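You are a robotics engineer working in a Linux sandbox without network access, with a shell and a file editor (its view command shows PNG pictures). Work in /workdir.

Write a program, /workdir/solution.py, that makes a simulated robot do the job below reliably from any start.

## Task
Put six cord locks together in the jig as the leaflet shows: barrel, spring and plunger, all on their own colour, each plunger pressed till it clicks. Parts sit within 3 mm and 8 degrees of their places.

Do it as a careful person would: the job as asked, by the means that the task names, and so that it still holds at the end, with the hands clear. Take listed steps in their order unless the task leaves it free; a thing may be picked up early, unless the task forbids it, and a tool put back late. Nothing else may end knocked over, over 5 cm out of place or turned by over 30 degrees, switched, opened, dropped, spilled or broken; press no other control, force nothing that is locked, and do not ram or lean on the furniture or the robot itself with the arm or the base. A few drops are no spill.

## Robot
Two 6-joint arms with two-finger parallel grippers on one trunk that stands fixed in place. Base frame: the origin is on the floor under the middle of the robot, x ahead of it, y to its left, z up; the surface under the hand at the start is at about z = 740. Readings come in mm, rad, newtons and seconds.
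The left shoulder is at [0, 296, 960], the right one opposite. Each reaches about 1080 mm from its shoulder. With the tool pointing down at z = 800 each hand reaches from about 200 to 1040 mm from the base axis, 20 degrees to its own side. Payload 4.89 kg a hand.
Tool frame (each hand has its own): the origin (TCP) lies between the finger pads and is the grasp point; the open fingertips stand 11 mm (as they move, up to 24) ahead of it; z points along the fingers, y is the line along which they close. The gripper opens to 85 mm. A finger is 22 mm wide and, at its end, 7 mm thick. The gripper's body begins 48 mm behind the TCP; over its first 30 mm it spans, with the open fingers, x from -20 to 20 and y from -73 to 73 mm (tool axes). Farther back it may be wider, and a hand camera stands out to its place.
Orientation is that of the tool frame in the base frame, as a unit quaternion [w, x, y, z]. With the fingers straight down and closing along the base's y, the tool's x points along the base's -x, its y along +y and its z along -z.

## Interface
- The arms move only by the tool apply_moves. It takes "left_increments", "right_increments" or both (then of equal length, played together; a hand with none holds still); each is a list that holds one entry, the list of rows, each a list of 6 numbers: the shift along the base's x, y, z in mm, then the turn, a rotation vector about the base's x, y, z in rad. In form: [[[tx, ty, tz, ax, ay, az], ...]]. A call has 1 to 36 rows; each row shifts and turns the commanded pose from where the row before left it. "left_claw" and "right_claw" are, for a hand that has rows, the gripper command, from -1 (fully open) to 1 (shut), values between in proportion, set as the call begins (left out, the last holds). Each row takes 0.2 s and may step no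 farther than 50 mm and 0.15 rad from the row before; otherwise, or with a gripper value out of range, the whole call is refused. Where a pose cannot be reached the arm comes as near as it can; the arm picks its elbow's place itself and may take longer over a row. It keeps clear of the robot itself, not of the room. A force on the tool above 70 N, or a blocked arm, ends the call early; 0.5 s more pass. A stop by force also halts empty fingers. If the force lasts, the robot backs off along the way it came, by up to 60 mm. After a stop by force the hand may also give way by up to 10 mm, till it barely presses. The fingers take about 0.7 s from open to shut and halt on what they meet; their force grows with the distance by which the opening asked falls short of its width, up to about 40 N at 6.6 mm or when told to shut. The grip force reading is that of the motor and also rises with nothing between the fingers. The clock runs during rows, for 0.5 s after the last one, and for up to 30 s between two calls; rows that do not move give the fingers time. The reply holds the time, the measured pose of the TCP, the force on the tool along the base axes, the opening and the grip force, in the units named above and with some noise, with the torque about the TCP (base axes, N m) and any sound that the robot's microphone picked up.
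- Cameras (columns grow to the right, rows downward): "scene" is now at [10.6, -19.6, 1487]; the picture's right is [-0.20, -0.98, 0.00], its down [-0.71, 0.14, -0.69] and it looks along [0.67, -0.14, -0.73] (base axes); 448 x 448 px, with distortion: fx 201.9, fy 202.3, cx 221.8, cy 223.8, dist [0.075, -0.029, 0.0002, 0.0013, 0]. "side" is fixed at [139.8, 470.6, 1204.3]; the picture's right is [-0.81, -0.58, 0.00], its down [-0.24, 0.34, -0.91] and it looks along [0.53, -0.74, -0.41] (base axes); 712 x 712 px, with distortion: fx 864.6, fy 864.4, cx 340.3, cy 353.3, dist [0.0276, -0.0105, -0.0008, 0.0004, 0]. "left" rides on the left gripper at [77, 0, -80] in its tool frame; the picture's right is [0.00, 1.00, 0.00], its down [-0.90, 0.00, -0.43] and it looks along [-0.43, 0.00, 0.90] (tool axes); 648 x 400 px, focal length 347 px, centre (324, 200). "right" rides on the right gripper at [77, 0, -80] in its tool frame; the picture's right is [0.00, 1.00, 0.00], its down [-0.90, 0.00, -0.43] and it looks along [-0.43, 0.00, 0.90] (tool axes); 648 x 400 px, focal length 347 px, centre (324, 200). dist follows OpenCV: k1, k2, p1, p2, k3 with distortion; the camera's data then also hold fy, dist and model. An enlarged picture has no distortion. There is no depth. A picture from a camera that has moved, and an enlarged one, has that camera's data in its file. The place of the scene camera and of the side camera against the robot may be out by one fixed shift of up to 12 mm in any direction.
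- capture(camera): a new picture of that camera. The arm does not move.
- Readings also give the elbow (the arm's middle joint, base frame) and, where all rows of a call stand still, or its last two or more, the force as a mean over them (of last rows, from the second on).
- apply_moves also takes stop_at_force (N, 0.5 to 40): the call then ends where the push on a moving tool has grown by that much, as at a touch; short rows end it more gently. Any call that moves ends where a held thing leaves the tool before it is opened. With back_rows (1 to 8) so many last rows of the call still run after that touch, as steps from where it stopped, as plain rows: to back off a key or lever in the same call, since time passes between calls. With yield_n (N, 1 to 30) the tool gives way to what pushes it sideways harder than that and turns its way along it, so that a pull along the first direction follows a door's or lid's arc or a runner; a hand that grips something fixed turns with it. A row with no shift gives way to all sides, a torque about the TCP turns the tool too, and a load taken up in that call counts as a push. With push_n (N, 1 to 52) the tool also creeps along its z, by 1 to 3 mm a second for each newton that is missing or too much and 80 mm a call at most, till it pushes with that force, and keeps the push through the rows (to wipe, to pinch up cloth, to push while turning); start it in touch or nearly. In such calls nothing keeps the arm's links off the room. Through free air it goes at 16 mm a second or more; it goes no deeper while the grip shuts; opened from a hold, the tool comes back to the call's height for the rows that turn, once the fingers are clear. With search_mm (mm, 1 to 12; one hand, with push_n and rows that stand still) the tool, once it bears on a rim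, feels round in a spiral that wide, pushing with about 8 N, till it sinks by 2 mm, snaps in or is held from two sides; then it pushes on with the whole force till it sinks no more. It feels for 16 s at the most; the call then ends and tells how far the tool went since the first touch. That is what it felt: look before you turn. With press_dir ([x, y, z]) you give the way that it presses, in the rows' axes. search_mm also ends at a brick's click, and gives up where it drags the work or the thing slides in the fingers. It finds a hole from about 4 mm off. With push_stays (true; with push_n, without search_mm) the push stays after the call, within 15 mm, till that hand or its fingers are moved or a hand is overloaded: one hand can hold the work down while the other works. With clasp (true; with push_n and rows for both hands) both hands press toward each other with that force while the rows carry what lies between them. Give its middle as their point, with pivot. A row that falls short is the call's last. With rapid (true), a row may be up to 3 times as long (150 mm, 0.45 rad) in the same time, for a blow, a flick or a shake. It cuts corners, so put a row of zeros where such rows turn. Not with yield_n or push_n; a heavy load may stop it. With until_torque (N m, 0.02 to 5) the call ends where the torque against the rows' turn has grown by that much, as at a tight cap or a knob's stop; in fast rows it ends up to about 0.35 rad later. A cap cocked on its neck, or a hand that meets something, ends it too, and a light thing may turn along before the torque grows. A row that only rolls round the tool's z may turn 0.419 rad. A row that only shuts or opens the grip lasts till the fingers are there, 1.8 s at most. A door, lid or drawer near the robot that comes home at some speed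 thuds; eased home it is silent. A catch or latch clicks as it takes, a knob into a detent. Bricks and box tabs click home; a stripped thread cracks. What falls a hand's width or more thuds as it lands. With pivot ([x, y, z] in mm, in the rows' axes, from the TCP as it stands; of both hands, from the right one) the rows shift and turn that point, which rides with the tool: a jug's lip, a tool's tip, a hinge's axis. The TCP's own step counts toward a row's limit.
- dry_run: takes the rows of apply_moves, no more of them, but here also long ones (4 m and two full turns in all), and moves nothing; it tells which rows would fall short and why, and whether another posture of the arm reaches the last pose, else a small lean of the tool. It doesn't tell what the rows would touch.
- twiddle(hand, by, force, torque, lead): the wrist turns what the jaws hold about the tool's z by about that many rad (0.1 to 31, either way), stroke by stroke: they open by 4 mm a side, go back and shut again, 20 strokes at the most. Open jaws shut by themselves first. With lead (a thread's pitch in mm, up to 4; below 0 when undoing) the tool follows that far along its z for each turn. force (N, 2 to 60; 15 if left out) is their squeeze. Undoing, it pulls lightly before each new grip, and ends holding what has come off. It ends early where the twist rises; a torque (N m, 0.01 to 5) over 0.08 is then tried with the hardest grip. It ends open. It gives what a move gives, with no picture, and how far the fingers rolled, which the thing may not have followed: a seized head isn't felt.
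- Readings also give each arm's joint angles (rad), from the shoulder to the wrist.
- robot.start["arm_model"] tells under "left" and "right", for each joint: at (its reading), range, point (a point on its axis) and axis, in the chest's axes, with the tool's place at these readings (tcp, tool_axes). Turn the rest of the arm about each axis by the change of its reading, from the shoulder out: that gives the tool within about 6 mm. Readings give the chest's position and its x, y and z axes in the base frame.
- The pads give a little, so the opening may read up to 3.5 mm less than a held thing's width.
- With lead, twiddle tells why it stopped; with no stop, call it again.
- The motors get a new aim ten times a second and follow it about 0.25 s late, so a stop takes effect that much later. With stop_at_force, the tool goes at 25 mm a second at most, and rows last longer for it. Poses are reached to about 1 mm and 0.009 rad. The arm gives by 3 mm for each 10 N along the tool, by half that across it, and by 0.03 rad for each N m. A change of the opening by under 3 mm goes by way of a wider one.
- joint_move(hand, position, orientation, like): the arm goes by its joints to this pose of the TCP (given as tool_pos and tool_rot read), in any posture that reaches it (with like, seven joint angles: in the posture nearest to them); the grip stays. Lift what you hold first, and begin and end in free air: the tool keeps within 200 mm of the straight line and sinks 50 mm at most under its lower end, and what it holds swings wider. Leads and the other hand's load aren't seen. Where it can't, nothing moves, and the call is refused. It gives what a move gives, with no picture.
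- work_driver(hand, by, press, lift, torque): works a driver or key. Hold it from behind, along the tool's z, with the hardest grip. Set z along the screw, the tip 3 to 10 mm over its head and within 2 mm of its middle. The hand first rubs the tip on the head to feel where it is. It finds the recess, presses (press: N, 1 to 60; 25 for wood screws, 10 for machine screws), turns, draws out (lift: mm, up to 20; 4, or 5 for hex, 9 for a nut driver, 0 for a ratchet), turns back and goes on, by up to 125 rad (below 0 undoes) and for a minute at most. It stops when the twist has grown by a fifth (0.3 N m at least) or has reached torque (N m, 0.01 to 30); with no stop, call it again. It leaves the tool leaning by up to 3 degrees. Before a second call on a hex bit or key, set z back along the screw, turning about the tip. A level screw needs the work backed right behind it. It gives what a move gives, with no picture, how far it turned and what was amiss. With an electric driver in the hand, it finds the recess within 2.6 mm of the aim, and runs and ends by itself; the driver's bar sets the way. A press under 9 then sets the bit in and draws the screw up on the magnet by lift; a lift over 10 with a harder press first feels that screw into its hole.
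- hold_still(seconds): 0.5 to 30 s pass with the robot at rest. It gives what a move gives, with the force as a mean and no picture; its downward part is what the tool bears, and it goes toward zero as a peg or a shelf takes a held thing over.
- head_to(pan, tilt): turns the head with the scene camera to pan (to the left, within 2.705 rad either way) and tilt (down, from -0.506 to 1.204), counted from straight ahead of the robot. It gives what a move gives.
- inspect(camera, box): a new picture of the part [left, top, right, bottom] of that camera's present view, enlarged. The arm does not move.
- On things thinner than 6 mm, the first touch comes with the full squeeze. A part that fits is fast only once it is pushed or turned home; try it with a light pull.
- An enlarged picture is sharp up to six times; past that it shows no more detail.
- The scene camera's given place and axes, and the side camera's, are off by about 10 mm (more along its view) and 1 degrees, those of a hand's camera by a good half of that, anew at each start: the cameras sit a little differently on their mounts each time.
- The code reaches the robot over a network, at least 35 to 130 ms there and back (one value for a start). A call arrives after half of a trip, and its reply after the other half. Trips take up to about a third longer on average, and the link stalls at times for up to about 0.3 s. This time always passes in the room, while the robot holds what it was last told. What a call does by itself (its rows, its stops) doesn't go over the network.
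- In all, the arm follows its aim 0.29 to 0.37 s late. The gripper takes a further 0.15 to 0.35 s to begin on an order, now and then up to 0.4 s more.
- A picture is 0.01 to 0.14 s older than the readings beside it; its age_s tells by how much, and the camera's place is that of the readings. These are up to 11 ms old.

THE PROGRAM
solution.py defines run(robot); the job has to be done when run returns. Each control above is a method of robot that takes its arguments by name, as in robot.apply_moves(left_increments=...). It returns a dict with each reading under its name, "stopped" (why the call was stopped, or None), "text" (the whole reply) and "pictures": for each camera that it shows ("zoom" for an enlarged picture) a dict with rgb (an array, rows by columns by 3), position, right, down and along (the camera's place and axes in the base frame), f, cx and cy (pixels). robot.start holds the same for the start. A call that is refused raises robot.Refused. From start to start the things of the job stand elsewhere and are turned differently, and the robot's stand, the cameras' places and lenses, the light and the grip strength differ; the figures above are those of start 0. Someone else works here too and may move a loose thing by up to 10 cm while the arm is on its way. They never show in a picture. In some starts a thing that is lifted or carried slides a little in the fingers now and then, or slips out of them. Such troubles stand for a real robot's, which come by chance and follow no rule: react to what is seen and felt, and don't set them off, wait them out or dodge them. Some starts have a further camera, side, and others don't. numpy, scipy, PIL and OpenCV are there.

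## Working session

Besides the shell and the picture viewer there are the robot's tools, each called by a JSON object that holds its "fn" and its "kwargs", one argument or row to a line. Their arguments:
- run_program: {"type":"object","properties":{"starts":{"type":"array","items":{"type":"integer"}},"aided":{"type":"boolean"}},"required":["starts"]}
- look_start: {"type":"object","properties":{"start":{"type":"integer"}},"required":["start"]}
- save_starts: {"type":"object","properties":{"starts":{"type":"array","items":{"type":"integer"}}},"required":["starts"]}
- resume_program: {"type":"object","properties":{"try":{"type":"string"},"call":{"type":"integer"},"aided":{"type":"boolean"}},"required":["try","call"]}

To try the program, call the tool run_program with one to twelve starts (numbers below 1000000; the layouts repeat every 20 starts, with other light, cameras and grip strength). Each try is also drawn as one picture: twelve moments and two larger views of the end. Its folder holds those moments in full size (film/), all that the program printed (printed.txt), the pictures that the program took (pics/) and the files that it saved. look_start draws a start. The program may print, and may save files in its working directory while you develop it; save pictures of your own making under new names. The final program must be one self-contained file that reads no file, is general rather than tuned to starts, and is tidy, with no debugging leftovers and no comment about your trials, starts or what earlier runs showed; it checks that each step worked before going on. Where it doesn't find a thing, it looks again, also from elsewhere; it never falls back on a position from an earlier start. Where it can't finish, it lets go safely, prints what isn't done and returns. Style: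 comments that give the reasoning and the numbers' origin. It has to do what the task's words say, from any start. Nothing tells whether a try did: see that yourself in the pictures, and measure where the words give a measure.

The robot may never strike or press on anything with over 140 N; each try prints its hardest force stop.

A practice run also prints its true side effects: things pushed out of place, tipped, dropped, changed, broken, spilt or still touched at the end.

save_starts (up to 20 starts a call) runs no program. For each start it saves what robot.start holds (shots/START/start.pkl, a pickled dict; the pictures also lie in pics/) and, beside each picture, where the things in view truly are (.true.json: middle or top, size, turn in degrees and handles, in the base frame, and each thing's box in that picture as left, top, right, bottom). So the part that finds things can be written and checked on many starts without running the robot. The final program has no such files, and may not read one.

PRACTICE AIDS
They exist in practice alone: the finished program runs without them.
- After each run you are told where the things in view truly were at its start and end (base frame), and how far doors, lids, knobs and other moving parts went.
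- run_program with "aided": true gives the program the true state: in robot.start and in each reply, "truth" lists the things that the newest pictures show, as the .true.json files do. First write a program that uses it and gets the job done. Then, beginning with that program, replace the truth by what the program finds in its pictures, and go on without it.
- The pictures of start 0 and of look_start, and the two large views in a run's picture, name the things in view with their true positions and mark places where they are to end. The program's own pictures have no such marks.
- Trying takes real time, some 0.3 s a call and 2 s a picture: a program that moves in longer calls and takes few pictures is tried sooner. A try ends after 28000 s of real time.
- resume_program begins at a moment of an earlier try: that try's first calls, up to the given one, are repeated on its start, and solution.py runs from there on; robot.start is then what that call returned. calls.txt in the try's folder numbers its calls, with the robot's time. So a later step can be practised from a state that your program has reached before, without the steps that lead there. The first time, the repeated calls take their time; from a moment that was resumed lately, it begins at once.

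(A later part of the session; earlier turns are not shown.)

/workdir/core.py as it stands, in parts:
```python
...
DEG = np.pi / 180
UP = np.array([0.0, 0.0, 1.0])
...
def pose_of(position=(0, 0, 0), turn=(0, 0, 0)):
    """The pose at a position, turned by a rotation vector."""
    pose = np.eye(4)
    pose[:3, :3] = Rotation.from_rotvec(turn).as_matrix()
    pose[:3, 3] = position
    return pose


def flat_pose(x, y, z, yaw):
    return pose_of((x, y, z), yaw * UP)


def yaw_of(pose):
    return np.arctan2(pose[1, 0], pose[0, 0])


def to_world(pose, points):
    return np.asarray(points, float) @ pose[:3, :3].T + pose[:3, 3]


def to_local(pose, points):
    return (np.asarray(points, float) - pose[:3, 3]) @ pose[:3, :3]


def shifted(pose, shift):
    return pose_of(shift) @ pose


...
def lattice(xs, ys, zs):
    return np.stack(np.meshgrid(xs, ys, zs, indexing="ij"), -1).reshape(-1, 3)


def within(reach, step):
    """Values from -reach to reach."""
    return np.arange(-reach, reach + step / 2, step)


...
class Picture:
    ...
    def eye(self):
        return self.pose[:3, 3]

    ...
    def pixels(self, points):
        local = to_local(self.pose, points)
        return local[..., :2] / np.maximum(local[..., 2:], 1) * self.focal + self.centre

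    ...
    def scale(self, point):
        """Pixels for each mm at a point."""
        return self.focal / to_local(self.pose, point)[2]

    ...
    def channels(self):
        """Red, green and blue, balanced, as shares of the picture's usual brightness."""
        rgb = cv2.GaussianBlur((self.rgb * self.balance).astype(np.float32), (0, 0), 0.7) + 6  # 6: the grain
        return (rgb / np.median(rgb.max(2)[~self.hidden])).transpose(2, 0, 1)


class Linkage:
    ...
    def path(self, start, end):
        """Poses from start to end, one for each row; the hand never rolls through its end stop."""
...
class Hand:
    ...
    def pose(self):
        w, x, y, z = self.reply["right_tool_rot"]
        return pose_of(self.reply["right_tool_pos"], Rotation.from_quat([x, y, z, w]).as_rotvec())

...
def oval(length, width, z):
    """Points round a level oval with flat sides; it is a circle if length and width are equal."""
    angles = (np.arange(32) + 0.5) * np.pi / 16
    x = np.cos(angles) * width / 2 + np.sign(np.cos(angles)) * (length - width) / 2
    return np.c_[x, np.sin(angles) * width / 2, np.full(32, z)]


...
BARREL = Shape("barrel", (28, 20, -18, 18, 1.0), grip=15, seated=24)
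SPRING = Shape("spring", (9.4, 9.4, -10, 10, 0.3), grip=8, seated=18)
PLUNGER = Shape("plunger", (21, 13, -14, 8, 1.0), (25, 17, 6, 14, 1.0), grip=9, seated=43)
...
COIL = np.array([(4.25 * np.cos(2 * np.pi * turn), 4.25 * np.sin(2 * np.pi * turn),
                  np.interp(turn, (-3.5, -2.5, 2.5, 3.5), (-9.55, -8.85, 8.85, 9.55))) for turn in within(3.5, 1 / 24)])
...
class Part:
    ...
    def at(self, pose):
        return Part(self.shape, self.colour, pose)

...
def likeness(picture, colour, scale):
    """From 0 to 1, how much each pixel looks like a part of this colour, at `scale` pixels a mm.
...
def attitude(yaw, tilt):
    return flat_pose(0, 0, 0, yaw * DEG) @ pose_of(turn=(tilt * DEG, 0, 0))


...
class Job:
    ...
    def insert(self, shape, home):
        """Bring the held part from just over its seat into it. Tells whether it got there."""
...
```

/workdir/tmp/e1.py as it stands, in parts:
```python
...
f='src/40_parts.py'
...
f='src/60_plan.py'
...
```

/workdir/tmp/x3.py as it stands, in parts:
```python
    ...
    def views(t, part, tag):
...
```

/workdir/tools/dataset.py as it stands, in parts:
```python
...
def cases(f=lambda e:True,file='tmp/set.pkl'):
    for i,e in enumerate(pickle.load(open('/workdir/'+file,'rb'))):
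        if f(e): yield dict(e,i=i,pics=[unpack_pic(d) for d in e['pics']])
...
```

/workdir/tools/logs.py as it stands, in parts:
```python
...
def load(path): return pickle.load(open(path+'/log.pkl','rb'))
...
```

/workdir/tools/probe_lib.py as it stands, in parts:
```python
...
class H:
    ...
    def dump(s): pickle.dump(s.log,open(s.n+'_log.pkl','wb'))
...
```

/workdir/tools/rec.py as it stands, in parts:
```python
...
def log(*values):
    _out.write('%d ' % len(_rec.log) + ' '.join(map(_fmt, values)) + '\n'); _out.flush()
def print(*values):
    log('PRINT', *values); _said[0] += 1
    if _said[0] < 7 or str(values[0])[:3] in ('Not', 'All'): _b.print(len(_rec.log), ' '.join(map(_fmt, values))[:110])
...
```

```bash
cd /workdir; cat src/70_job.py
```

```text
# ------------------------------------------------------------------------------------------- the job

class Missed(Exception):
    """A step did not work; the parts may no longer be where they were seen."""


@dataclass(eq=False)
class Lock:
    colour: str
    pocket: np.ndarray
    has: int = 0  # how many of its parts are in

    def part(self, shape):
        """A part as it sits in this lock."""
        return Part(shape, "steel" if shape is SPRING else self.colour, shifted(self.pocket, shape.seated * UP))

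    def lacks(self):
        return [self.part(shape) for shape in STEPS[self.has:]]


def read_labels(picture, jig):
    """The six locks to be made, each of the colour of the label beside its pocket."""
    locks = []
    for y in POCKET_COLUMNS:
        points = level_grid(jig, (-5, 5), (y - 20, y + 20), JIG_TOP, 1)
        scale = picture.scale(jig[:3, 3])
        colour = max(COLOURS, key=lambda colour: np.nanmean(picture.sample(likeness(picture, colour, scale), points)))
        locks += [Lock(colour, jig @ flat_pose(x, y, 0, 90 * DEG)) for x in POCKET_ROWS]
    if {lock.colour for lock in locks} != set(COLOURS):
        raise Stuck("the jig's labels could not be read")
    return locks


class Job:
    def __init__(self, hand):
        self.hand = hand
        self.held = None  # the part in the fingers, in the tool's frame
        self.gripped = 0.0  # the fingers' opening on it
        jig, picture = calibrate(hand, spot_jig(hand.robot))
        self.locks = read_labels(picture, jig)
        overviews = []
        for yaw in (-90, 0):
            hand.move(tool_pose(to_world(jig, 330 * UP), yaw * DEG), rest=2)
            overviews.append(hand.picture())
        self.bench = Bench(jig, overviews)
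        self.planner = Planner(hand, self.bench)

    def record(self, lock, count):
        lock.has = count
        self.bench.seated = [lock.part(shape) for lock in self.locks for shape in STEPS[:lock.has]]

    # ---- moving

    def mind_grip(self):
        before, self.gripped = self.gripped, self.hand.opening
        if self.held is not None and abs(self.gripped - before) > 2.5:
            raise Missed(f"the {self.held} has slipped")

    def follow(self, *legs, rest=0):
        arrived = self.hand.follow(*legs, rest=rest)
        self.mind_grip()
        if not arrived:
            raise Missed(f"the hand was stopped ({self.hand.reply['stopped']})")

    def rise(self):
        goal = self.planner.above(self.hand.pose, self.hand.opening)
        if goal[2, 3] - self.hand.pose[2, 3] > 5:
            self.follow(self.hand.linkage.path(self.hand.pose, goal))

    def travel(self, goal):
        self.follow(*self.planner.route(goal), rest=2)

    def lower(self, position, force=4, step=5):
        """Go to a position below, ready to stop at a touch. Gives how far above it a touch came."""
        touched = self.hand.feel(position - self.hand.pose[:3, 3], force, step)
        self.mind_grip()
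        return self.hand.pose[2, 3] - position[2] if touched else 0.0

    def hover(self, position, tolerance):
        if self.lower(position) > 5:
            raise Missed("something is in the hand's way")
        self.hand.settle(position, tolerance)
        self.mind_grip()

    # ---- looking

    def close_up(self, point, span):
        """An enlarged picture in which the parts that are already in their places don't count."""
        picture = self.hand.picture(point, span)
        for part in self.bench.seated:
            if part.shape is not SPRING:
                picture.hide(to_world(part.pose, part.shape.points), 1)
        return picture

    def examine(self, spot, colour):
        """The part of a colour at a spot, from two close views; None if there is none."""
        pictures = []
        for _ in range(2):
            tool = self.planner.viewpoint(spot, pictures)
            if tool is None:
                return None
            self.travel(tool)
            pictures.append(self.close_up(spot, 85))
        part = recognise_spring(pictures, spot) if colour == "steel" else recognise_plastic(pictures, colour, spot)
        if part is None or not -3 < part.foot - self.bench.height < 20:
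            return None
        # The table's height is known better than a part's; all other floors are at least 4 mm higher.
        gap = part.foot - self.bench.height
        return part.at(shifted(part.pose, -gap * UP)) if gap < 2 else part

    def missing(self):
        """The names of the parts that are still needed and have not been found."""
        needed = Counter(str(part) for lock in self.locks for part in lock.lacks())
        return list((needed - Counter(map(str, self.bench.loose))).elements())

    def survey(self, shift, yaw):
        """Overlapping pictures of the whole bench, from 250 mm above it."""
        pictures = []
        for lane, y in enumerate((-225, -70, 90, 255)):
            for x in (-175, -55, 65)[::-1 if lane % 2 else 1]:
                tools = (tool_pose(to_world(self.bench.jig, np.add(shift, (x * inward, y * inward, 170))), yaw)
                         for inward in (1, 0.9, 0.8, 0.7))
                tool = next((tool for tool in tools if self.planner.reaches(tool, OPEN)), None)
                if tool is not None:
                    self.travel(tool)
                    pictures.append(self.hand.picture())
        for picture, part in product(pictures, self.bench.seated):
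            picture.hide(to_world(part.pose, part.shape.points), 2)
        return pictures

    def take_stock(self):
        """Find the loose parts. While some are missing, look again from other places."""
        bench = self.bench
        self.hand.set_opening(OPEN)
        for shift, yaw in (((0, 0, 0), 0), ((-50, 60, 0), 0), ((-20, 20, 0), 90 * DEG)):
            pictures = self.survey(shift, yaw)
            bench.map_table(pictures)
            for colour in COLOURS + ("steel",):
                for spot in bench.spots(pictures, colour)[:20]:
                    known = any(part.colour == colour and part.distance(spot) < 3 for part in bench.loose)
                    if not known and any(name.startswith(colour) for name in self.missing()):
                        bench.add(self.examine(spot, colour))
            bench.map_clutter(pictures)
            if not self.missing():
                break

    def check(self, lock):
        """Look into a lock from above, take out what sits amiss, and note which parts are in."""
        mouth = to_world(lock.pocket, RIM * UP)
        for _ in range(2):
            tool = self.planner.overhead(mouth)
            if tool is None:
                raise Stuck("the arm can't bring its camera over the jig")
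            self.travel(tool)
            picture = self.hand.picture(mouth, 50)
            barrel = confirm(lock.part(BARREL), picture, 1.5)
            content = barrel and look_into(barrel, picture)
            if content in ("nothing", "spring"):
                return self.record(lock, 1 + (content == "spring"))
            if content and not lock.lacks():  # its plunger has clicked
                return None
            if not lock.lacks() or not self.uncover(lock):
                break
        return self.record(lock, 0)

    # ---- handling

    def pick(self, grasp):
        """Close the fingers on a part."""
        hand, part = self.hand, grasp.part
        self.bench.loose.remove(part)
        hand.set_opening(grasp.opening)
        self.travel(self.planner.above(part.pose @ grasp.hold, grasp.opening))
        part = confirm(part, self.close_up(part.middle, 75), 2.5)
        if part is None:
            raise Missed(f"the {grasp.part} is no longer where it was")
        tool = part.pose @ grasp.hold
        top = to_world(part.pose, part.shape.points)[:, 2].max() - self.bench.height
        self.hover(tool[:3, 3] + (top + 5 - self.planner.height(tool, grasp.opening)) * UP, 0.9)
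        if self.lower(tool[:3, 3], step=2) > 3:
            raise Missed(f"the fingers met something beside the {part}")
        hand.settle(tool[:3, 3], 0.9)
        hand.set_opening(0)
        if not -3.5 < hand.opening - grasp.width < 2:  # the pads give by up to 3.5 mm
            raise Missed(f"the {part} is not in the fingers")
        self.take(part, grasp.hold)

    def take(self, part, hold):
        """Note how a part sits in the fingers, which centre it and turn it true as they shut."""
        self.held, self.gripped = part.at(np.linalg.inv(self.hand.pose) @ part.pose), self.hand.opening
        self.held.pose[:3, :3], self.held.pose[1, 3] = hold[:3, :3].T, 0

    def carry(self, goal):
        """Bring the held part over a pose. Gives the position of the tool with the part in that pose."""
        tool = goal @ np.linalg.inv(self.held.pose)
        self.rise()
        self.travel(self.planner.above(tool, self.hand.opening))
        return tool[:3, 3]

    def let_go(self):
        self.held = None
        self.hand.set_opening(self.hand.opening + 7)
        self.rise()

    def set_down(self, goal):
        """Put the held part on the table, by feel, and see how it has come to rest."""
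        position = self.carry(goal)
        if not self.lower(position + 7 * UP):
            self.lower(position - 15 * UP, force=2.5, step=1)
        spot, colour = to_world(self.hand.pose, self.held.middle), self.held.colour
        self.let_go()
        self.hand.set_opening(OPEN)
        part = self.examine(spot, colour)
        if part is None:
            raise Missed("a part is not where it was put down")
        part.parked = part.tilt < 10 * DEG
        self.bench.add(part)

    def put_back(self):
        """Put the held part on a free place, the way up that it hangs."""
        planner, opening = self.planner, self.hand.opening
        part, hold = self.held.at(self.hand.pose @ self.held.pose), np.linalg.inv(self.held.pose)
        goals = [goal for goal in resting_poses(part, part.tilt, planner.free_places())
                 if planner.reaches(goal @ hold, opening + 7)]
        if not goals:
            raise Stuck(f"the {part} can't be put back")
        self.set_down(max(goals, key=lambda goal: min(planner.room(goal @ hold, opening, opening + 7, None), 5)
                          - planner.effort(goal @ hold)))

    def uncover(self, lock):
        """Pinch just over a barrel's rim, and put aside what sticks out of it. Tells whether anything did."""
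        hand = self.hand
        hand.set_opening(38)
        tool = tool_pose(to_world(lock.pocket, (RIM + 1.5 + tip_depth(0)) * UP), yaw_of(lock.pocket))
        self.travel(self.planner.above(tool, hand.opening))
        self.lower(tool[:3, 3], step=2)
        hand.set_opening(0)
        if hand.opening < 4:
            self.let_go()
            return False
        part = lock.part(PLUNGER if hand.opening > 13 else SPRING)
        self.take(part.at(shifted(lock.pocket, RIM * UP)), np.linalg.inv(lock.pocket) @ tool)
        self.put_back()
        return True

    def insert(self, shape, home):
        """Bring the held part from just over its seat into it. Tells whether it got there."""
        hand = self.hand
        if shape is SPRING:
            # The fingers don't fit into the barrel: they stop over its rim, and the spring drops.
            home = np.r_[home[:2], self.bench.height + RIM + 1.5 + tip_depth(shape.width)]
            if self.lower(home, step=1) > 2:
                return False
            hand.settle(home, 0.45)
            return True
        # The arm gives by 3 mm for each 10 N, so the aim lies beyond the seat. A plunger clicks at 5 N.
        hand.heard = ""
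        for force in (10, 20):
            short = self.lower(home - 9 * UP, force, step=1) - 9
            if "snap" in hand.heard if shape is PLUNGER else short < 2.5:
                return True
        return False

    def fit(self, grasp, lock):
        """Put a part into its place in a lock."""
        hand, shape = self.hand, grasp.part.shape
        self.pick(grasp)
        before = hand.picture(to_world(hand.pose, self.held.middle), 60)
        home = self.carry(grasp.goal)
        edge = JIG_TOP if shape is BARREL else RIM
        over = home + (self.bench.height + edge + 5 - grasp.part.at(grasp.goal).foot) * UP
        self.hover(over, 0.6)
        if slide(self.held, before, hand.picture(to_world(hand.pose, self.held.middle), 60)) > 1.9:
            print(f"The {grasp.part} has slid in the fingers and is taken afresh.")
            return self.put_back()
        if not self.insert(shape, home):
            raise Missed(f"the {grasp.part} does not go into its place")
        self.let_go()
        step = lock.has + 1
        self.record(lock, step)
        self.check(lock)
        if lock.has < step:
            raise Missed(f"the {grasp.part} is not in its place")

    # ---- the order of work

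    def advance(self, locks):
        """Put the next part into one of some locks, or move a part so that this becomes possible."""
        bench = self.bench
        nearest = sorted(bench.loose, key=lambda part: np.linalg.norm(part.middle - bench.jig[:3, 3]))
        wanted, hindering = [], []
        for lock in locks:
            place = lock.lacks()[0]
            parts = [part for part in nearest if str(part) == str(place)]
            wanted += parts
            hindering += [part for part in nearest if part.gap(lock.part(BARREL)) < 12]
            if any(part.gap(lock.part(BARREL)) < 2 for part in hindering):
                continue
            if place.shape is SPRING:
                goals = [shifted(lock.pocket, (RIM + 4) * UP) @ attitude(yaw, 0) for yaw in range(0, 360, 15)]
            else:
                goals = [place.pose @ attitude(yaw, 0) for yaw in (0, 180)]
            for part in parts:
                grasp = part.tilt < 10 * DEG and self.planner.grasp(part, goals, leans=[0])
                if grasp:
                    self.fit(grasp, lock)
                    return True
        hindering += [part for part in wanted if not part.parked]
        hindering += [part for part in nearest if not part.parked and any(part.gap(other) < 40 for other in hindering)]
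        for part in dict.fromkeys(hindering):
            grasp = self.planner.ferry(part)
            if grasp:
                self.pick(grasp)
                self.set_down(grasp.goal)
                return True
        return False

    def recover(self):
        """Empty the hand, then see what is in the unfinished locks and what lies about."""
        if self.held is not None and self.hand.opening > 4:
            self.put_back()
        self.let_go()
        for lock in self.locks:
            if 0 < lock.has < len(STEPS):
                self.check(lock)
        self.take_stock()

    def work(self):
        """All barrels, then all springs, then all plungers, as the leaflet has it."""
        locks, unsure, dead_ends = self.locks, True, Counter()
        for _ in range(70):  # 18 parts, each moved up to three times, and some mishaps
            locks = [lock for lock in locks if lock.lacks()]
            if not locks:
                break
            due = [lock for lock in locks if lock.has == min(lock.has for lock in locks)]
            try:
                if unsure:
                    self.recover()
                    unsure = False
                elif not self.advance(due):
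                    # Forget what was seen and look afresh, twice; then go on with the other locks.
                    dead_ends.update(due)
                    locks = [lock for lock in locks if dead_ends[lock] < 3]
                    self.bench.loose, unsure = [], True
            except Missed as mishap:
                print(f"Looking again, as {mishap}.")
                unsure = True
        for lock in self.locks:
            if not lock.lacks():
                self.check(lock)

    def withdraw(self):
        """Leave the hand empty and well above the bench."""
        if self.held is not None:
            self.lower(np.r_[self.hand.pose[:2, 3], self.bench.height], force=3, step=2)
        self.let_go()
        self.travel(tool_pose(to_world(self.bench.jig, (-60, 0, 250)), 0))


def park_left(robot):
    """Put the left hand beside its shoulder, out of the right arm's way."""
    shift = np.array([350, 520, 1100]) - robot.start["left_tool_pos"]
    rows = int(np.linalg.norm(shift) / 35) + 1
    robot.apply_moves(left_increments=[[[*(shift / rows).tolist(), 0, 0, 0]] * rows])


def run(robot):
    try:
        park_left(robot)
        job = Job(Hand(robot))
    except (Stuck, robot.Refused) as reason:
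        print(f"Nothing is done: {reason}.")
        return
    for task in (job.work, job.withdraw):
        try:
            task()
        except (Stuck, Missed, robot.Refused) as reason:
            print(f"Stopped: {reason}.")
    lacking = [f"the {part.shape.name} of a {lock.colour} lock" for lock in job.locks for part in lock.lacks()]
    print("Not done: " + ", ".join(lacking) + "." if lacking else "All six cord locks are put together.")
```

```bash
cd /workdir; cat tools/rec.py tools/dataset.py tmp/s1.py tmp/v1.py; cat tools/ed.py tools/logs.py tools/build.sh
```

```text
import pickle as _pickle, traceback as _traceback, builtins as _b, time as _time
_out = None
_CAP = 1400
_said = [0]
_rec = None
def _fmt(v):
    if isinstance(v, (float, np.floating)): return '%.2f' % v
    if isinstance(v, np.ndarray): return '[' + ' '.join('%.1f' % x for x in v.ravel()) + ']'
    if isinstance(v, Part): return '%s %s t%.0f y%.1f' % (v, _fmt(v.middle), v.tilt / DEG, yaw_of(v.pose) / DEG)
    return str(v)
def log(*values):
    _out.write('%d ' % len(_rec.log) + ' '.join(map(_fmt, values)) + '\n'); _out.flush()
def print(*values):
    log('PRINT', *values); _said[0] += 1
    if _said[0] < 7 or str(values[0])[:3] in ('Not', 'All'): _b.print(len(_rec.log), ' '.join(map(_fmt, values))[:110])
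class Recorder:
    def __init__(s, robot):
        s._r = robot; s.start = robot.start; s.Refused = robot.Refused; s.log = [('start', {}, s._pack(robot.start))]; s.calls = 0
    def _pack(s, r):
        r = dict(r)
        if r.get('pictures'):
            r['pictures'] = {k: dict(p, rgb=cv2.imencode('.png', p['rgb'], [cv2.IMWRITE_PNG_COMPRESSION, 1])[1]) for k, p in r['pictures'].items()}
        return r
    def __getattr__(s, name):
        def call(**kw):
            if len(s.log) > _CAP: raise RuntimeError('dev cap on calls')
            try: r = getattr(s._r, name)(**kw)
            except s.Refused as e:
                s.log.append((name, kw, {'refused': str(e)})); raise
            s.log.append((name, kw, s._pack(r)))
            if r.get('stopped') and 'as was asked' not in r['stopped']: log('STOP', r['stopped'][:150])
            if r.get('heard') and r['heard'] != 'snap': log('HEARD', r['heard'])
            return r
        return call
_score = [0]
def _wrap(owner, name, after=None, before=None):
    d = globals() if owner is None else None
    f = d[name] if d else getattr(owner, name)
    def g(*a, **k):
        if before: before(*a, **k)
        r = f(*a, **k)
        if after: after(r, *a, **k)
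        return r
    if d: d[name] = g
    else: setattr(owner, name, g)
def _keep(r, *a, **k): _score.append(r[0])
def _best():
    s = max(_score); _score[:] = [0]; return float(s)
_states = {}
def _state(job, *a):
    b = job.bench
    _states[len(_rec.log)] = _pickle.dumps(dict(loose=[(p.shape.name, p.colour, p.pose) for p in b.loose], locks=[(l.colour, l.pocket, l.has) for l in job.locks],
        mount=job.hand.mount_error, balance=job.hand.balance, jig=b.jig, boxes=b.boxes, wood=b.wood, table=b.table,
        **{k: getattr(b, k).astype(np.float16) for k in ('tall', 'taller', 'bare', 'clutter')}))
_wrap(None, 'match_coil', _keep); _wrap(None, 'fit_outline', _keep)
_wrap(None, 'calibrate', lambda r, h, j: log('jig', r[0][:3, 3], yaw_of(r[0]) / DEG, h.mount_error[:3], h.mount_error[3:] / DEG))
_wrap(Job, 'examine', lambda r, s, spot, c: log('examine', c, spot, '->', r, _best()))
_wrap(None, 'confirm', lambda r, p, P, t: log('  confirm', p, '->', r and r.middle - p.middle, _best()))
_wrap(None, 'look_into', lambda r, *a: log('  into', r, _best()))
_wrap(Job, 'uncover', lambda r, *a: log('  uncover', r))
_wrap(None, 'slide', lambda r, *a: log('  slide', r))
_wrap(Job, 'take_stock', lambda r, s: log('stock', s.missing(), len(s.bench.loose), 'boxes', len(s.bench.boxes)))
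_wrap(Job, 'advance', before=_state)
_wrap(Job, 'pick', lambda r, s, g: log('  held', s.held.middle, s.hand.opening), lambda s, g: log('pick', g.part, 'lean', yaw_and_lean(g.part.pose @ g.hold)[1] / DEG, 'hold', g.hold[:3, 3], g.width, g.opening, 'to', g.part.at(g.goal)))
_wrap(Job, 'insert', lambda r, s, shape, home: log('  insert', r, s.hand.pose[:3, 3] - home, s.hand.force, s.hand.opening, s.hand.heard))
_run = run
def run(robot):
    global _rec, _out
    _out = open('dev.txt', 'w')
    _rec = Recorder(robot)
    try: _run(_rec)
    except Exception as e: log(_traceback.format_exc()); _b.print('CRASH', repr(e)[:150])
    finally: _pickle.dump(_rec.log, open('log.pkl', 'wb')); _pickle.dump(_states, open('states.pkl', 'wb'))
"""tmp/set.pkl: examinations with truth. kind: drop / pos / neg"""
from checks import *
def pack(P):
    d=dict(P.__dict__); d['rgb']=cv2.imencode('.png',P.rgb)[1]; d['hidden']=np.packbits(P.hidden); return d
def unpack_pic(d):
    P=core.Picture.__new__(core.Picture); P.__dict__.update(d); P.rgb=cv2.imdecode(d['rgb'],1); P.hidden=np.unpackbits(d['hidden']).reshape(P.rgb.shape[:2])>0; return P
SH={s.name:s for s in core.STEPS}
def cases(f=lambda e:True,file='tmp/set.pkl'):
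    for i,e in enumerate(pickle.load(open('/workdir/'+file,'rb'))):
        if f(e): yield dict(e,i=i,pics=[unpack_pic(d) for d in e['pics']])
def hide(pics,seated):
    for P in pics:
        for n,c,pose in seated:
            if n!='spring': P.hide(core.to_world(pose,SH[n].points),1)
if __name__=='__main__':
    out=[]
    for e in exams(sorted(glob.glob('runs/019_*')+glob.glob('runs/020_*'))):
        if len(e['pics'])>1:
            hide(e['pics'],e['seated']); out.append(dict(kind='drop',colour=e['colour'],spot=e['spot'],truth=e['truth'],jig=e['jig'],seated=e['seated'],pics=[pack(P) for P in e['pics']],name='drop'))
    for path in sorted(glob.glob('runs/017_*')+glob.glob('runs/014_*')+glob.glob('runs/020_*')):
        S={k:pickle.loads(v) for k,v in pickle.load(open(path+'/states.pkl','rb')).items()}
        if not S: continue
        seen=[]; L=load(path)
        for e in examined(path):
            if e['call']>700 and not (path.endswith('17') and e['call']<1320): break
            if len(e['pics'])<2: continue
            if sum(c==e['colour'] and np.linalg.norm(s-e['spot'])<10 for c,s in seen)>=1: continue
            seen.append((e['colour'],e['spot']))
            ks=[k for k in S if k>=e['call']]; s=S[min(ks)] if ks else S[max(S)]
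            seated=[] if e['call']<min(S) else [(sh.name,'',core.Lock(*l).part(sh).pose) for l in s['locks'] for sh in core.STEPS[:l[2]]]
            hide(e['pics'],seated)
            T=[t for j in range(e['call']-4,e['call']) for t in L[j][2].get('truth',[]) if np.hypot(*(np.array(t['centre'])-e['spot'])[:2])<24 and (('spring' in t['name'])==(e['colour']=='steel'))]
            T=min(T,key=lambda t:np.hypot(*(np.array(t['centre'])-e['spot'])[:2])) if T else None
            none=e['result'].startswith('None')
            if T is None and not none:
                m=re.match(r'\w+ (\w+) \[(\S+) (\S+) (\S+)\] t(\S+) y(\S+)',e['result']); T=dict(name=m[1],centre=[float(m[k]) for k in (2,3,4)],tilt=float(m[5]),yaw=float(m[6]),guessed=True)
            if T and not none and e['colour'] in('red','blue') and len(out)%3: continue
            out.append(dict(kind='pos' if T else 'neg',colour=e['colour'],spot=e['spot'],truth=T,jig=s['jig'],seated=seated,pics=[pack(P) for P in e['pics']],name='%s:%d'%(path[5:],e['call']),old=e['result']))
    pickle.dump(out,open('tmp/set.pkl','wb'))
    from collections import Counter; print(Counter((e['kind'],e['colour']) for e in out))
import sys,time; sys.path.insert(0,'tools')
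from dataset import *
from core import *
cv2.setNumThreads(1)
def band(image): return cv2.GaussianBlur(image,(0,0),1.2)-cv2.GaussianBlur(image,(0,0),5.7)
def field(image,damp,sig=0.7,post=1.0):
    image=cv2.GaussianBlur(image,(0,0),sig).reshape(*image.shape[:2],-1)
    gy,gx=np.gradient(image,axis=(0,1)); n=np.sum(gx*gx+gy*gy,2)+damp**2
    return cv2.GaussianBlur(np.dstack([np.sum(gx*gx-gy*gy,2)/n,np.sum(2*gx*gy,2)/n]),(0,0),post)
def hp(f,s=5.7): return f-cv2.GaussianBlur(f,(0,0),s)
lg=lambda P:np.log(P.channels()).transpose(1,2,0)
sq=lambda x,k:np.tanh(x/k)
V={
'A':(lambda P:wires(P,P.scale(P.mid)),band,band),
'B':(lg,lambda w:field(w,0.08),lambda t:field(t,0.08)),
'Bh':(lg,lambda w:hp(field(w,0.12)),lambda t:hp(field(t,0.12))),
'C':(lambda P:lg(P)[...,2]-lg(P)[...,0],lambda w:sq(band(w),0.06),band),
'D':(lambda P:lg(P)[...,2]-0.6*lg(P)[...,0],lambda w:sq(band(w),0.1),band),
'E':(lambda P:lg(P)[...,2],lambda w:sq(band(w),0.15),band),
'F':(lg,lambda w:np.dstack([field(w,0.08),0.7*sq(band(w[...,2]-w[...,0]),0.06)]),lambda t:np.dstack([field(t,0.08),2*band(t)])),
'G':(lg,lambda w:np.dstack([field(w,0.14),0.7*sq(band(w[...,2]-0.8*w[...,0]),0.08)]),lambda t:np.dstack([field(t,0.08),3*band(t)])),
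'H':(lg,lambda w:np.dstack([hp(field(w,0.1),10),0.7*sq(band(w[...,2]-0.8*w[...,0]),0.06)]),lambda t:np.dstack([hp(field(t,0.08),10),2*band(t)])),
}
def match(v,pictures,middle,attitudes,shifts,rolls):
    src,fw,ft=V[v]; cell=0.21; half=68; views=[]
    for P in pictures:
        P.mid=middle; zoom=1/(cell*P.scale(middle)); c=P.pixels(middle)
        steps=((P.pixels(middle+shifts)-c)*zoom).round().astype(int); lo=steps.min(0); size=np.ptp(steps,axis=0)+2*half
        M=np.c_[np.eye(2)*zoom,half-lo-c*zoom]
        w=fw(cv2.warpAffine(src(P).astype(np.float32),M,size.tolist(),borderMode=cv2.BORDER_REPLICATE)); w[cv2.warpAffine((~P.hidden).astype(np.uint8),M,size.tolist())==0]=0
        views.append((P,zoom,c,w,steps-lo))
    best=(0,None)
    for turned,roll in product(attitudes,np.arange(rolls)*2*np.pi/rolls):
        score=0
        for P,zoom,c,w,steps in views:
            line=(P.pixels(middle+to_world(turned@flat_pose(0,0,0,roll),COIL))-c)*zoom+half
            d=cv2.polylines(np.zeros((2*half,2*half),np.uint8),[(line*16).astype(np.int32)],False,255,3,cv2.LINE_AA,4).astype(np.float32)/255
            t=ft(d); r=cv2.matchTemplate(w,t,cv2.TM_CCORR)/np.sum(t*t) if NORM==0 else cv2.matchTemplate(w,t,cv2.TM_CCORR_NORMED)
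            score=score+r[steps[:,1],steps[:,0]]
        if score.max()/len(views)>best[0]: best=(score.max()/len(views),shifted(turned,middle+shifts[score.argmax()]))
    return best
def rec(v,pictures,spot):
    attitudes=[np.eye(4)]+[attitude(yaw,90) for yaw in range(0,180,15)]
    _,pose=match(v,pictures,spot,attitudes,lattice(within(7,0.5),within(7,0.5),np.arange(-9,16,0.7)),6)
    attitudes=[np.eye(4)] if pose[2,2]>0.5 else [attitude(yaw_of(pose)/DEG+yaw,90) for yaw in within(7.5,3.75)]
    return match(v,pictures,pose[:3,3],attitudes,lattice(*[within(1.2,0.2)]*3),16)
NORM=int(sys.argv[1]); names=sys.argv[2:]
E=list(cases(lambda e:e['colour']=='steel' and (e['kind']!='pos' or float(e['old'].split()[-1])<0.58)))
E=[e for k,e in enumerate(E) if e['kind']!='neg' or k%2]
for v in names:
    t0=time.time(); pos=[];neg=[];bad=[]
    for e in E:
        s,p=rec(v,e['pics'][:2],e['spot'])
        if e['kind']=='neg': neg.append(s)
        else:
            err=np.linalg.norm(p[:3,3]-e['truth']['centre'])
            if err<2: pos.append(s)
            else: bad.append((e['i'],round(float(s),2),round(float(err),1)))
    print(v,NORM,'pos',len(pos),np.sort(pos)[:10],'med %.2f'%np.median(pos),'neg',np.sort(neg)[-5:],'bad',bad,'%.1fs'%((time.time()-t0)/len(E)),flush=True)
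import sys; sys.path.insert(0,'tools')
from dataset import *
ids=list(map(int,sys.argv[2:])); half=float(sys.argv[1]); ims=[];lab=[]
for i,e in enumerate(pickle.load(open('tmp/set.pkl','rb'))):
    if i in ids:
        print(i,e['name'],e['colour'],e['truth'] and (e['truth']['centre'],e['truth']['tilt']))
        for d in e['pics'][:2]:
            P=unpack_pic(d); im=bgr(P); im[P.hidden]=im[P.hidden]//2+(0,60,0)
            ims.append(crop(P,np.array(e['truth']['centre']) if e['truth'] else e['spot'],half,220,im)); lab.append(i)
mont(ims,6,'tmp/b1.png',labels=lab)
def sub(f,a,b):
    s=open(f).read(); assert a in s,(f,a); open(f,'w').write(s.replace(a,b))
def cut(f,a,b,new):
    s=open(f).read(); i=s.index(a); j=s.index(b,i) if b else len(s); open(f,'w').write(s[:i]+new+s[j:])
import pickle,sys,glob,cv2,numpy as np
sys.path.insert(0,'/workdir'); sys.path.insert(0,'/workdir/tools')
from mont import mont
import core
np.set_printoptions(precision=2,suppress=True,linewidth=200)
def unpack(r):
    r=dict(r)
    if r.get('pictures'): r['pictures']={k:dict(p,rgb=cv2.imdecode(p['rgb'],1)) for k,p in r['pictures'].items()}
    return r
def load(path): return pickle.load(open(path+'/log.pkl','rb'))
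def bgr(P): return cv2.cvtColor(P.rgb,cv2.COLOR_RGB2BGR)
class Set:
    """collected pictures"""
        L=load(path); s.start=L[0][2]; s.pics={}; s.truth={}; s.path=path
        for i,(n,a,r) in enumerate(L):
            if n!='note': continue
            if a[0]=='cal': s.jig,s.mount=a[1:3]; continue
            rep=unpack(L[i-1][2]); P=core.Picture(list(rep['pictures'].values())[0])
            P.tool,P.opening=a[1],a[2]; P.nominal=P.tool@core.CAMERA; P.remount(s.mount); P.hide_fingers(P.tool,P.opening); P.args=a[3:]
            s.pics.setdefault(a[0],[]).append(P)
            for t in rep.get('truth',[]):
                if t['name'] in ('lock barrel','barrel spring','oval plunger'): s.truth[tuple(t['centre'])]=t
        P=s.pics['over'][1]
        plate=np.median(P.sample(P.rgb,core.to_world(s.jig,np.array([(u,v,16) for u in(-45,-12,12,45) for v in(-72,-26,26,72)],float))[None])[0],0)
        for L in s.pics.values():
            for P in L: P.balance=plate.mean()/plate
def draw(P,part,im=None,col=(0,255,0)):
    im=bgr(P) if im is None else im
    for p in P.pixels(core.to_world(part.pose,part.outline(P)[0])): cv2.circle(im,tuple(int(round(v)) for v in p),1,col,-1)
    return im
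def exams(paths):
    for path in paths:
        for e in pickle.load(open(path+'/exam.pkl','rb')):
            Ps=[]
            for d in e['pics']:
                P=core.Picture.__new__(core.Picture); P.__dict__.update(d); P.rgb=cv2.imdecode(d['rgb'],1); P.hidden=np.unpackbits(d['hidden']).reshape(P.rgb.shape[:2])>0; Ps.append(P)
            yield dict(e,pics=Ps)
def crop(P,point,half=22,size=200,im=None):
    c=P.pixels(point); r=half*P.scale(point); k=size/2/r
    return cv2.warpAffine(bgr(P) if im is None else im,np.array([[k,0,size/2-k*c[0]],[0,k,size/2-k*c[1]]]),(size,size),flags=cv2.INTER_CUBIC)
#!/bin/bash
cd /workdir
python3 - "$@" <<'P'
import sys,glob
parts=[open(f).read().strip('\n') for f in sorted(glob.glob('src/[0-9]*.py'))]
open('core.py','w').write('\n\n\n'.join(parts)+'\n')
parts+=[open(f).read().strip('\n') for f in sys.argv[1:]]
open('solution.py','w').write('\n\n\n'.join(parts)+'\n')
P
python3 -c "import solution"
```

```bash
cd /workdir; tools/build.sh tools/rec.py; cat > tmp/l1.py <<'E'
import sys; sys.path.insert(0,'tools')
from dataset import *
for i,e in enumerate(pickle.load(open('tmp/set.pkl','rb'))[:65]):
    t=e['truth']; print(i,e['colour'][:3],t['name'].split()[-1][:3],int(t['centre'][2]),int(t['tilt']),int(t['yaw']),len(e['pics']),end=' | ')
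E
python3 tmp/l1.py
```

```text
0 red bar 774 0 -87 4 | 1 blu bar 774 0 87 4 | 2 red bar 774 0 93 4 | 3 blu bar 750 90 -33 4 | 4 bla plu 752 84 26 4 | 5 red plu 748 84 -82 4 | 6 red bar 766 90 99 4 | 7 bla bar 800 0 90 4 | 8 bla spr 745 90 114 4 | 9 bla plu 764 84 -91 4 | 10 red plu 748 84 -24 4 | 11 blu bar 765 97 16 4 | 12 bla bar 766 90 42 4 | 13 red bar 766 90 18 4 | 14 bla bar 752 97 -162 4 | 15 blu plu 770 0 90 4 | 16 red plu 770 0 -74 4 | 17 bla bar 766 90 18 4 | 18 blu bar 774 0 -83 4 | 19 red bar 774 0 97 4 | 20 red bar 774 0 -72 4 | 21 red plu 759 52 113 4 | 22 red plu 748 84 -142 4 | 23 ste spr 745 90 -156 4 | 24 ste spr 745 90 168 4 | 25 ste spr 745 90 -46 4 | 26 ste spr 766 0 -20 4 | 27 red plu 764 84 -35 4 | 28 bla plu 767 85 -145 4 | 29 red bar 774 0 89 4 | 30 bla bar 750 90 22 4 | 31 bla bar 766 90 37 4 | 32 blu bar 774 0 -89 4 | 33 red plu 770 0 -90 4 | 34 blu bar 762 0 -88 4 | 35 red bar 774 0 -97 4 | 36 red bar 774 0 -101 4 | 37 blu plu 770 0 -90 4 | 38 ste spr 745 90 169 4 | 39 ste spr 766 0 29 4 | 40 ste spr 766 0 178 4 | 41 ste spr 766 0 88 4 | 42 red plu 770 0 95 4 | 43 bla plu 748 84 32 4 | 44 blu plu 770 0 95 4 | 45 bla bar 774 0 91 4 | 46 red bar 774 0 -105 4 | 47 blu bar 758 0 83 4 | 48 red bar 774 0 -89 4 | 49 blu bar 774 0 -74 4 | 50 blu plu 752 84 167 4 | 51 blu bar 750 90 177 4 | 52 blu bar 750 90 -82 4 | 53 bla bar 774 0 90 4 | 54 red bar 774 0 -90 4 | 55 bla plu 759 52 -74 4 | 56 red plu 760 123 90 4 | 57 red bar 766 90 -37 4 | 58 red bar 774 0 81 4 | 59 blu bar 769 90 83 4 | 60 blu bar 766 68 -65 4 | 61 red bar 766 75 -116 4 | 62 red bar 774 0 80 4 | 63 bla bar 750 90 94 4 | 64 red plu 748 84 -83 4 | 
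```

```bash
cd /workdir; python3 tmp/v1.py 28 4 5 11 21 55 56 59 60 61 >/dev/null
```

```text
(no output)
```

View /workdir/tmp/b1.png

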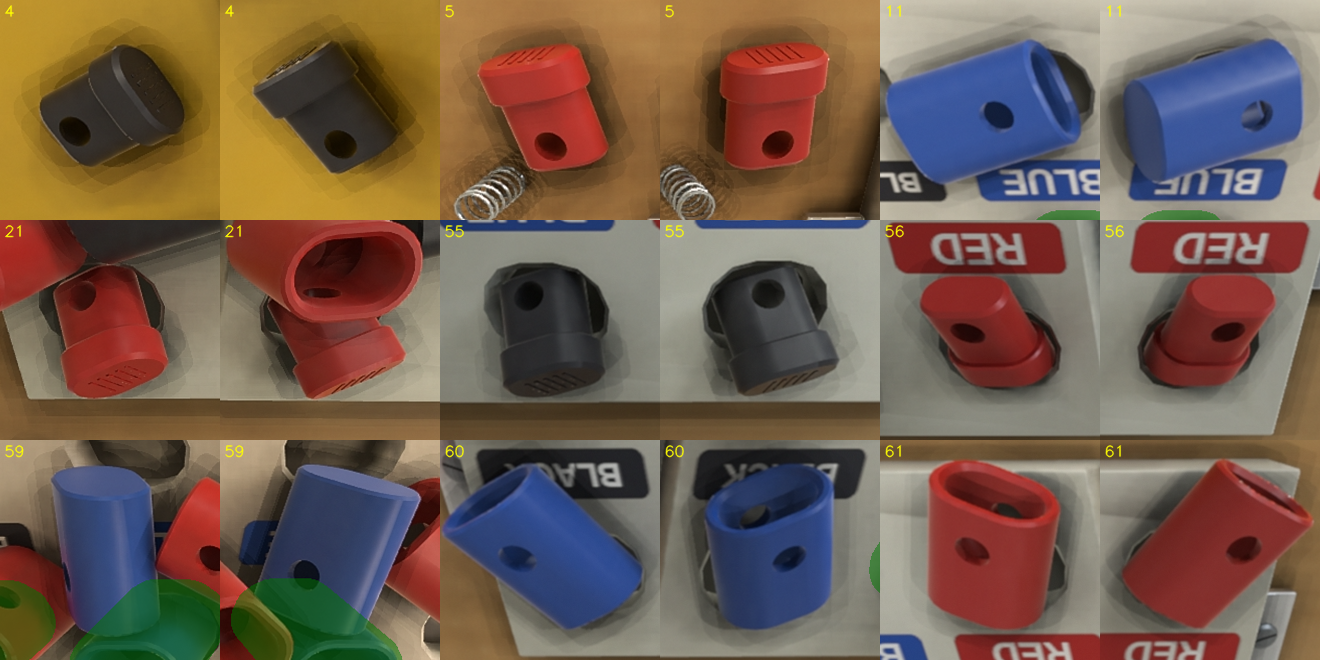

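```bash
cd /workdir; cat > tmp/p1.py <<'E'
import sys,time; sys.path.insert(0,'tools')
from dataset import *
import core
from core import *
cv2.setNumThreads(1)
K=dict(damp=0.08,tint=0.7,sat=0.12,cap=0.25,hole=0.4,tk=2.0)
def blurred(image,sigma): return cv2.GaussianBlur(image,(0,0),sigma)
def traits(shades,tint,damp,sat):
    rows,columns=np.gradient(blurred(shades,0.7).reshape(*tint.shape,-1),axis=(0,1))
    slope=columns+1j*rows
    doubled=np.sum(slope**2,2)/(np.sum(rows**2+columns**2,2)+damp**2)
    return blurred(np.dstack([doubled.real,doubled.imag,K['tint']*np.tanh((tint-blurred(tint,5.7))/sat)]).astype(np.float32),1.0)
def ring(d,y,z):
    x,h,_=oval(d,d,0).T
    return np.c_[x,np.full(32,y),h+z]
def marks(shape):
    out=[]
    for hull in shape.hulls: out.append([(hull,None,1.0),(hull[:32],-UP,1+K['cap']),(hull[-32:],UP,1+K['cap'])])
    d,y,z=(8,10,7) if shape is BARREL else (8,6.5,-8)
    out[0]+=[(ring(d,s*y,z),np.array([0,s,0]),1-K['hole']) for s in(-1,1)]
    if shape is BARREL: out[0].append((oval(22,14,18),UP,1-K['hole']))
    return out
def sketch(shape,project,eye,size):
    canvas=np.zeros((size,size),np.uint8)
    if shape is SPRING:
        cv2.polylines(canvas,[(project(COIL)*16).astype(np.int32)],False,128,3,cv2.LINE_AA,4)
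        return canvas/np.float32(128),canvas/np.float32(128)
    cover=canvas.copy()
    for slab in MARKS[shape][::1 if eye[2]>6 else -1]:
        for points,normal,shade in slab:
            if normal is None or (eye-points[0])@normal>0:
                poly=cv2.convexHull((project(points)*16).astype(np.int32))
                cv2.fillConvexPoly(canvas,poly,int(128*shade),cv2.LINE_AA,4)
                if normal is None: cv2.fillConvexPoly(cover,poly,128,cv2.LINE_AA,4)
    return canvas/np.float32(128),cover/np.float32(128)
def tint_of(P,colour):
    if not hasattr(P,'lg'): P.lg=np.log(P.channels()).transpose(1,2,0).astype(np.float32)
    r,g,b=P.lg.transpose(2,0,1)
    if colour=='steel': return 2*(b-r)
    return likeness(P,colour,1).astype(np.float32) if colour!='black' else np.interp(0.7*P.lg.min(2)-1.7*P.lg.max(2),(-0.3,1.6),(0,1.4)).astype(np.float32)*np.interp(np.ptp(P.lg,axis=2),(0.35,0.7),(1,0)).astype(np.float32)
def match(pictures,parts,shifts,cell):
    middle=parts[0].middle; half=int((11.3 if parts[0].shape is SPRING else 24)/cell)+10; views=[]
    for P in pictures:
        zoom=1/(cell*P.scale(middle)); c=P.pixels(middle)
        steps=((P.pixels(middle+shifts)-c)*zoom).round().astype(int); lo=steps.min(0); size=(np.ptp(steps,axis=0)+2*half).tolist()
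        M=np.c_[np.eye(2)*zoom,half-lo-c*zoom]
        t=tint_of(P,parts[0].colour); im=np.dstack([P.lg,t])
        if zoom<0.8: im=blurred(im,0.4/zoom)
        im=cv2.warpAffine(im,M,size,borderMode=cv2.BORDER_REPLICATE)
        w=traits(im[...,:3],im[...,3],K['damp'],K['sat']); w[cv2.warpAffine((~P.hidden).astype(np.uint8),M,size)==0]=0
        views.append((P,zoom,c,w,np.ravel_multi_index((steps-lo).T[::-1],np.ptp(steps,axis=0)[::-1]+1)))
    out=[]
    for part in parts:
        score=0
        for P,zoom,c,w,steps in views:
            s,cover=sketch(part.shape,lambda pts:(P.pixels(to_world(part.pose,pts))-c)*zoom+half,to_local(part.pose,P.eye),2*half)
            score=score+cv2.matchTemplate(w,traits(s,cover,0.08,0.35),cv2.TM_CCORR_NORMED).ravel()[steps]/len(views)
        out.append((score.max(),part.at(shifted(part.pose,shifts[score.argmax()]))))
    return sorted(out,key=lambda o:-o[0])
def turned(part,turn): return part.at(pose_of(part.middle,turn)@shifted(part.pose,-part.middle))
def refine(pictures,part,axes,steps,cell):
    for step in steps:
        tries=[part]+[turned(part,s*step*DEG*a) for a in axes for s in(-1,1)]
        score,part=match(pictures,tries,lattice(*[within(5*cell,cell/2)]*3),cell)[0]
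    return score,part
def rec(pictures,colour,spot):
    shifts=lattice(within(16,1),within(16,1),np.arange(-8,46,1.3))
    poses=[attitude(yaw,0) for yaw in range(0,180,20)]+[attitude(yaw,180) for yaw in range(0,180,20)]
    poses+=[attitude(yaw,tilt)@attitude(roll,0) for yaw,tilt,roll in product(range(0,360,20),(30,60,90,120),(0,90))]
    found=match(pictures,[Part(shape,colour,shifted(p,spot)) for shape in(BARREL,PLUNGER) for p in poses],shifts,1.0)
    fits=[refine(pictures,part,np.eye(3),(8,8,8,4,4),0.7) for _,part in found[:3]]
    _,part=max(fits,key=lambda f:f[0])
    score,part=max([refine(pictures,p,np.eye(3),(3,3,2,1.5),0.35) for p in [part]+[part.at(part.pose@attitude(0,180))]*(part.shape is BARREL)],key=lambda f:f[0])
    if part.tilt<6*DEG:
        score,part=refine(pictures,part.at(flat_pose(*part.middle,yaw_of(part.pose))),[UP],(2,1,1),0.35)
    return score,part
if __name__=='__main__':
    for a in sys.argv[3:]: k,v=a.split('='); K[k]=float(v)
    MARKS={s:marks(s) for s in(BARREL,PLUNGER)}
    sel=eval(sys.argv[1]); n=int(sys.argv[2]); t0=time.time(); cnt=0; pos=[];neg=[];errs=[];res={}
    for e in cases(lambda e:e['colour']!='steel' and not(e['truth'] and 'spring' in e['truth']['name'])):
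        if not sel(e): continue
        spot=e['spot'].copy(); spot[2]=e['jig'][2,3]+12
        s,p=rec(e['pics'][:n],e['colour'],spot); cnt+=1; res[e['i']]=(s,p.shape.name,p.pose)
        if e['kind']=='neg': neg.append((round(float(s),2),e['i'])); continue
        t=e['truth']; err=p.middle-t['centre']; dt=p.tilt/DEG-t['tilt']
        ok=np.linalg.norm(err)<2 and abs(dt)<6 and p.shape.name in t['name'].split()[-1]
        if ok: pos.append((round(float(s),2),e['i'])); errs.append(np.r_[err,dt])
        else: print('BAD',e['i'],e['colour'],t['name'],t['tilt'],'->',p.shape.name,'%.2f'%s,err,'%.0f'%dt,flush=True)
    print('pos',len(pos),sorted(pos)[:8],'med',pos and np.median([p[0] for p in pos]),'neg',len(neg),sorted(neg)[-8:],'rms',np.sqrt(np.mean(np.square(errs),0)) if errs else '','%.1fs'%((time.time()-t0)/cnt))
    pickle.dump(res,open('tmp/p1_%d.pkl'%min(res),'wb'))
E
(python3 tmp/p1.py "lambda e:e['i']<33" 2 > tmp/o1.txt 2>&1 &) ; python3 tmp/p1.py "lambda e:33<=e['i']<65" 2; sleep 5; cat tmp/o1.txt
```

```text
pos 28 [(0.32, 55), (0.4, 53), (0.44, 42), (0.44, 58), (0.46, 45), (0.48, 56), (0.49, 57), (0.5, 36)] med 0.525 neg 0 [] rms [0.59 0.31 0.45 1.36] 9.0s
BAD 9 black oval plunger 84 -> barrel 0.21 [-3.03 -2.71 -4.43] -0
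BAD 20 red lock barrel 0 -> barrel 0.36 [ 9.81 20.62 -4.  ] 52
pos 26 [(0.27, 28), (0.33, 13), (0.33, 17), (0.34, 7), (0.35, 31), (0.41, 12), (0.41, 27), (0.43, 15)] med 0.495 neg 0 [] rms [0.46 0.35 0.45 1.46] 9.2s
```

```bash
cd /workdir; cp tmp/p1_0.pkl tmp/p1_a.pkl; python3 tmp/v1.py 32 9 20 28 13 17 7 31 55 53 >/dev/null; (python3 tmp/p1.py "lambda e:e['kind']=='neg' and e['i']%2" 2 > tmp/o1.txt 2>&1 &) ; python3 tmp/p1.py "lambda e:e['kind']=='pos' and e['i']%2" 2; sleep 15; cat tmp/o1.txt
```

```text
BAD 237 black lock barrel 0 -> barrel 0.16 [  5.9  -23.12   4.58] 149
BAD 251 black lock barrel 0 -> barrel 0.29 [-24.55  -3.55 -20.39] 90
BAD 255 black lock barrel 0 -> plunger 0.20 [ 14.3  -33.1  -24.52] 15
BAD 257 black barrel 90.0 -> plunger 0.18 [ 9.33 15.15 21.46] -66
BAD 345 black lock barrel 90 -> barrel 0.35 [ 0.3  -1.08 -3.45] 4
Still running in the background as job /tmp/bash_jobs.1000/692429aa5c19 (pid 6544).
```

View /workdir/tmp/b1.png

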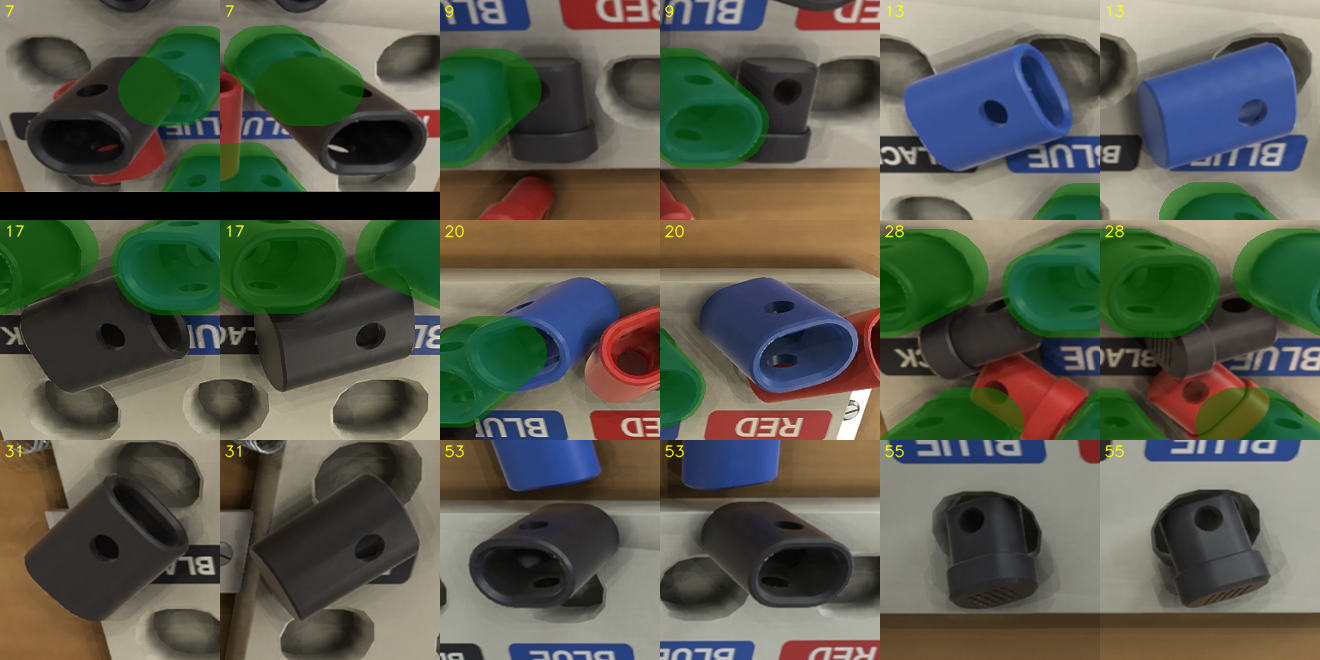

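```bash
sleep 45; cat /tmp/bash_jobs.1000/692429aa5c19/stdout | tail -n +6; cd /workdir; python3 tmp/v1.py 40 237 251 255 257 345
```

```text
pos 55 [(0.38, 227), (0.43, 261), (0.44, 481), (0.45, 107), (0.45, 511), (0.47, 313), (0.48, 429), (0.48, 535)] med 0.58 neg 0 [] rms [0.34 0.35 0.45 0.19] 10.5s
237 017_start17:241 black ([750.0, 1.0, 762.0], 0)
251 017_start17:976 black ([721.0, -332.0, 764.0], 0)
255 017_start17:1307 black ([750.0, 1.0, 762.0], 0)
257 017_start17:1315 black ([686.0, -331.9, 755.8], 90.0)
345 017_start5:212 black ([641.0, -237.0, 770.0], 90)
```

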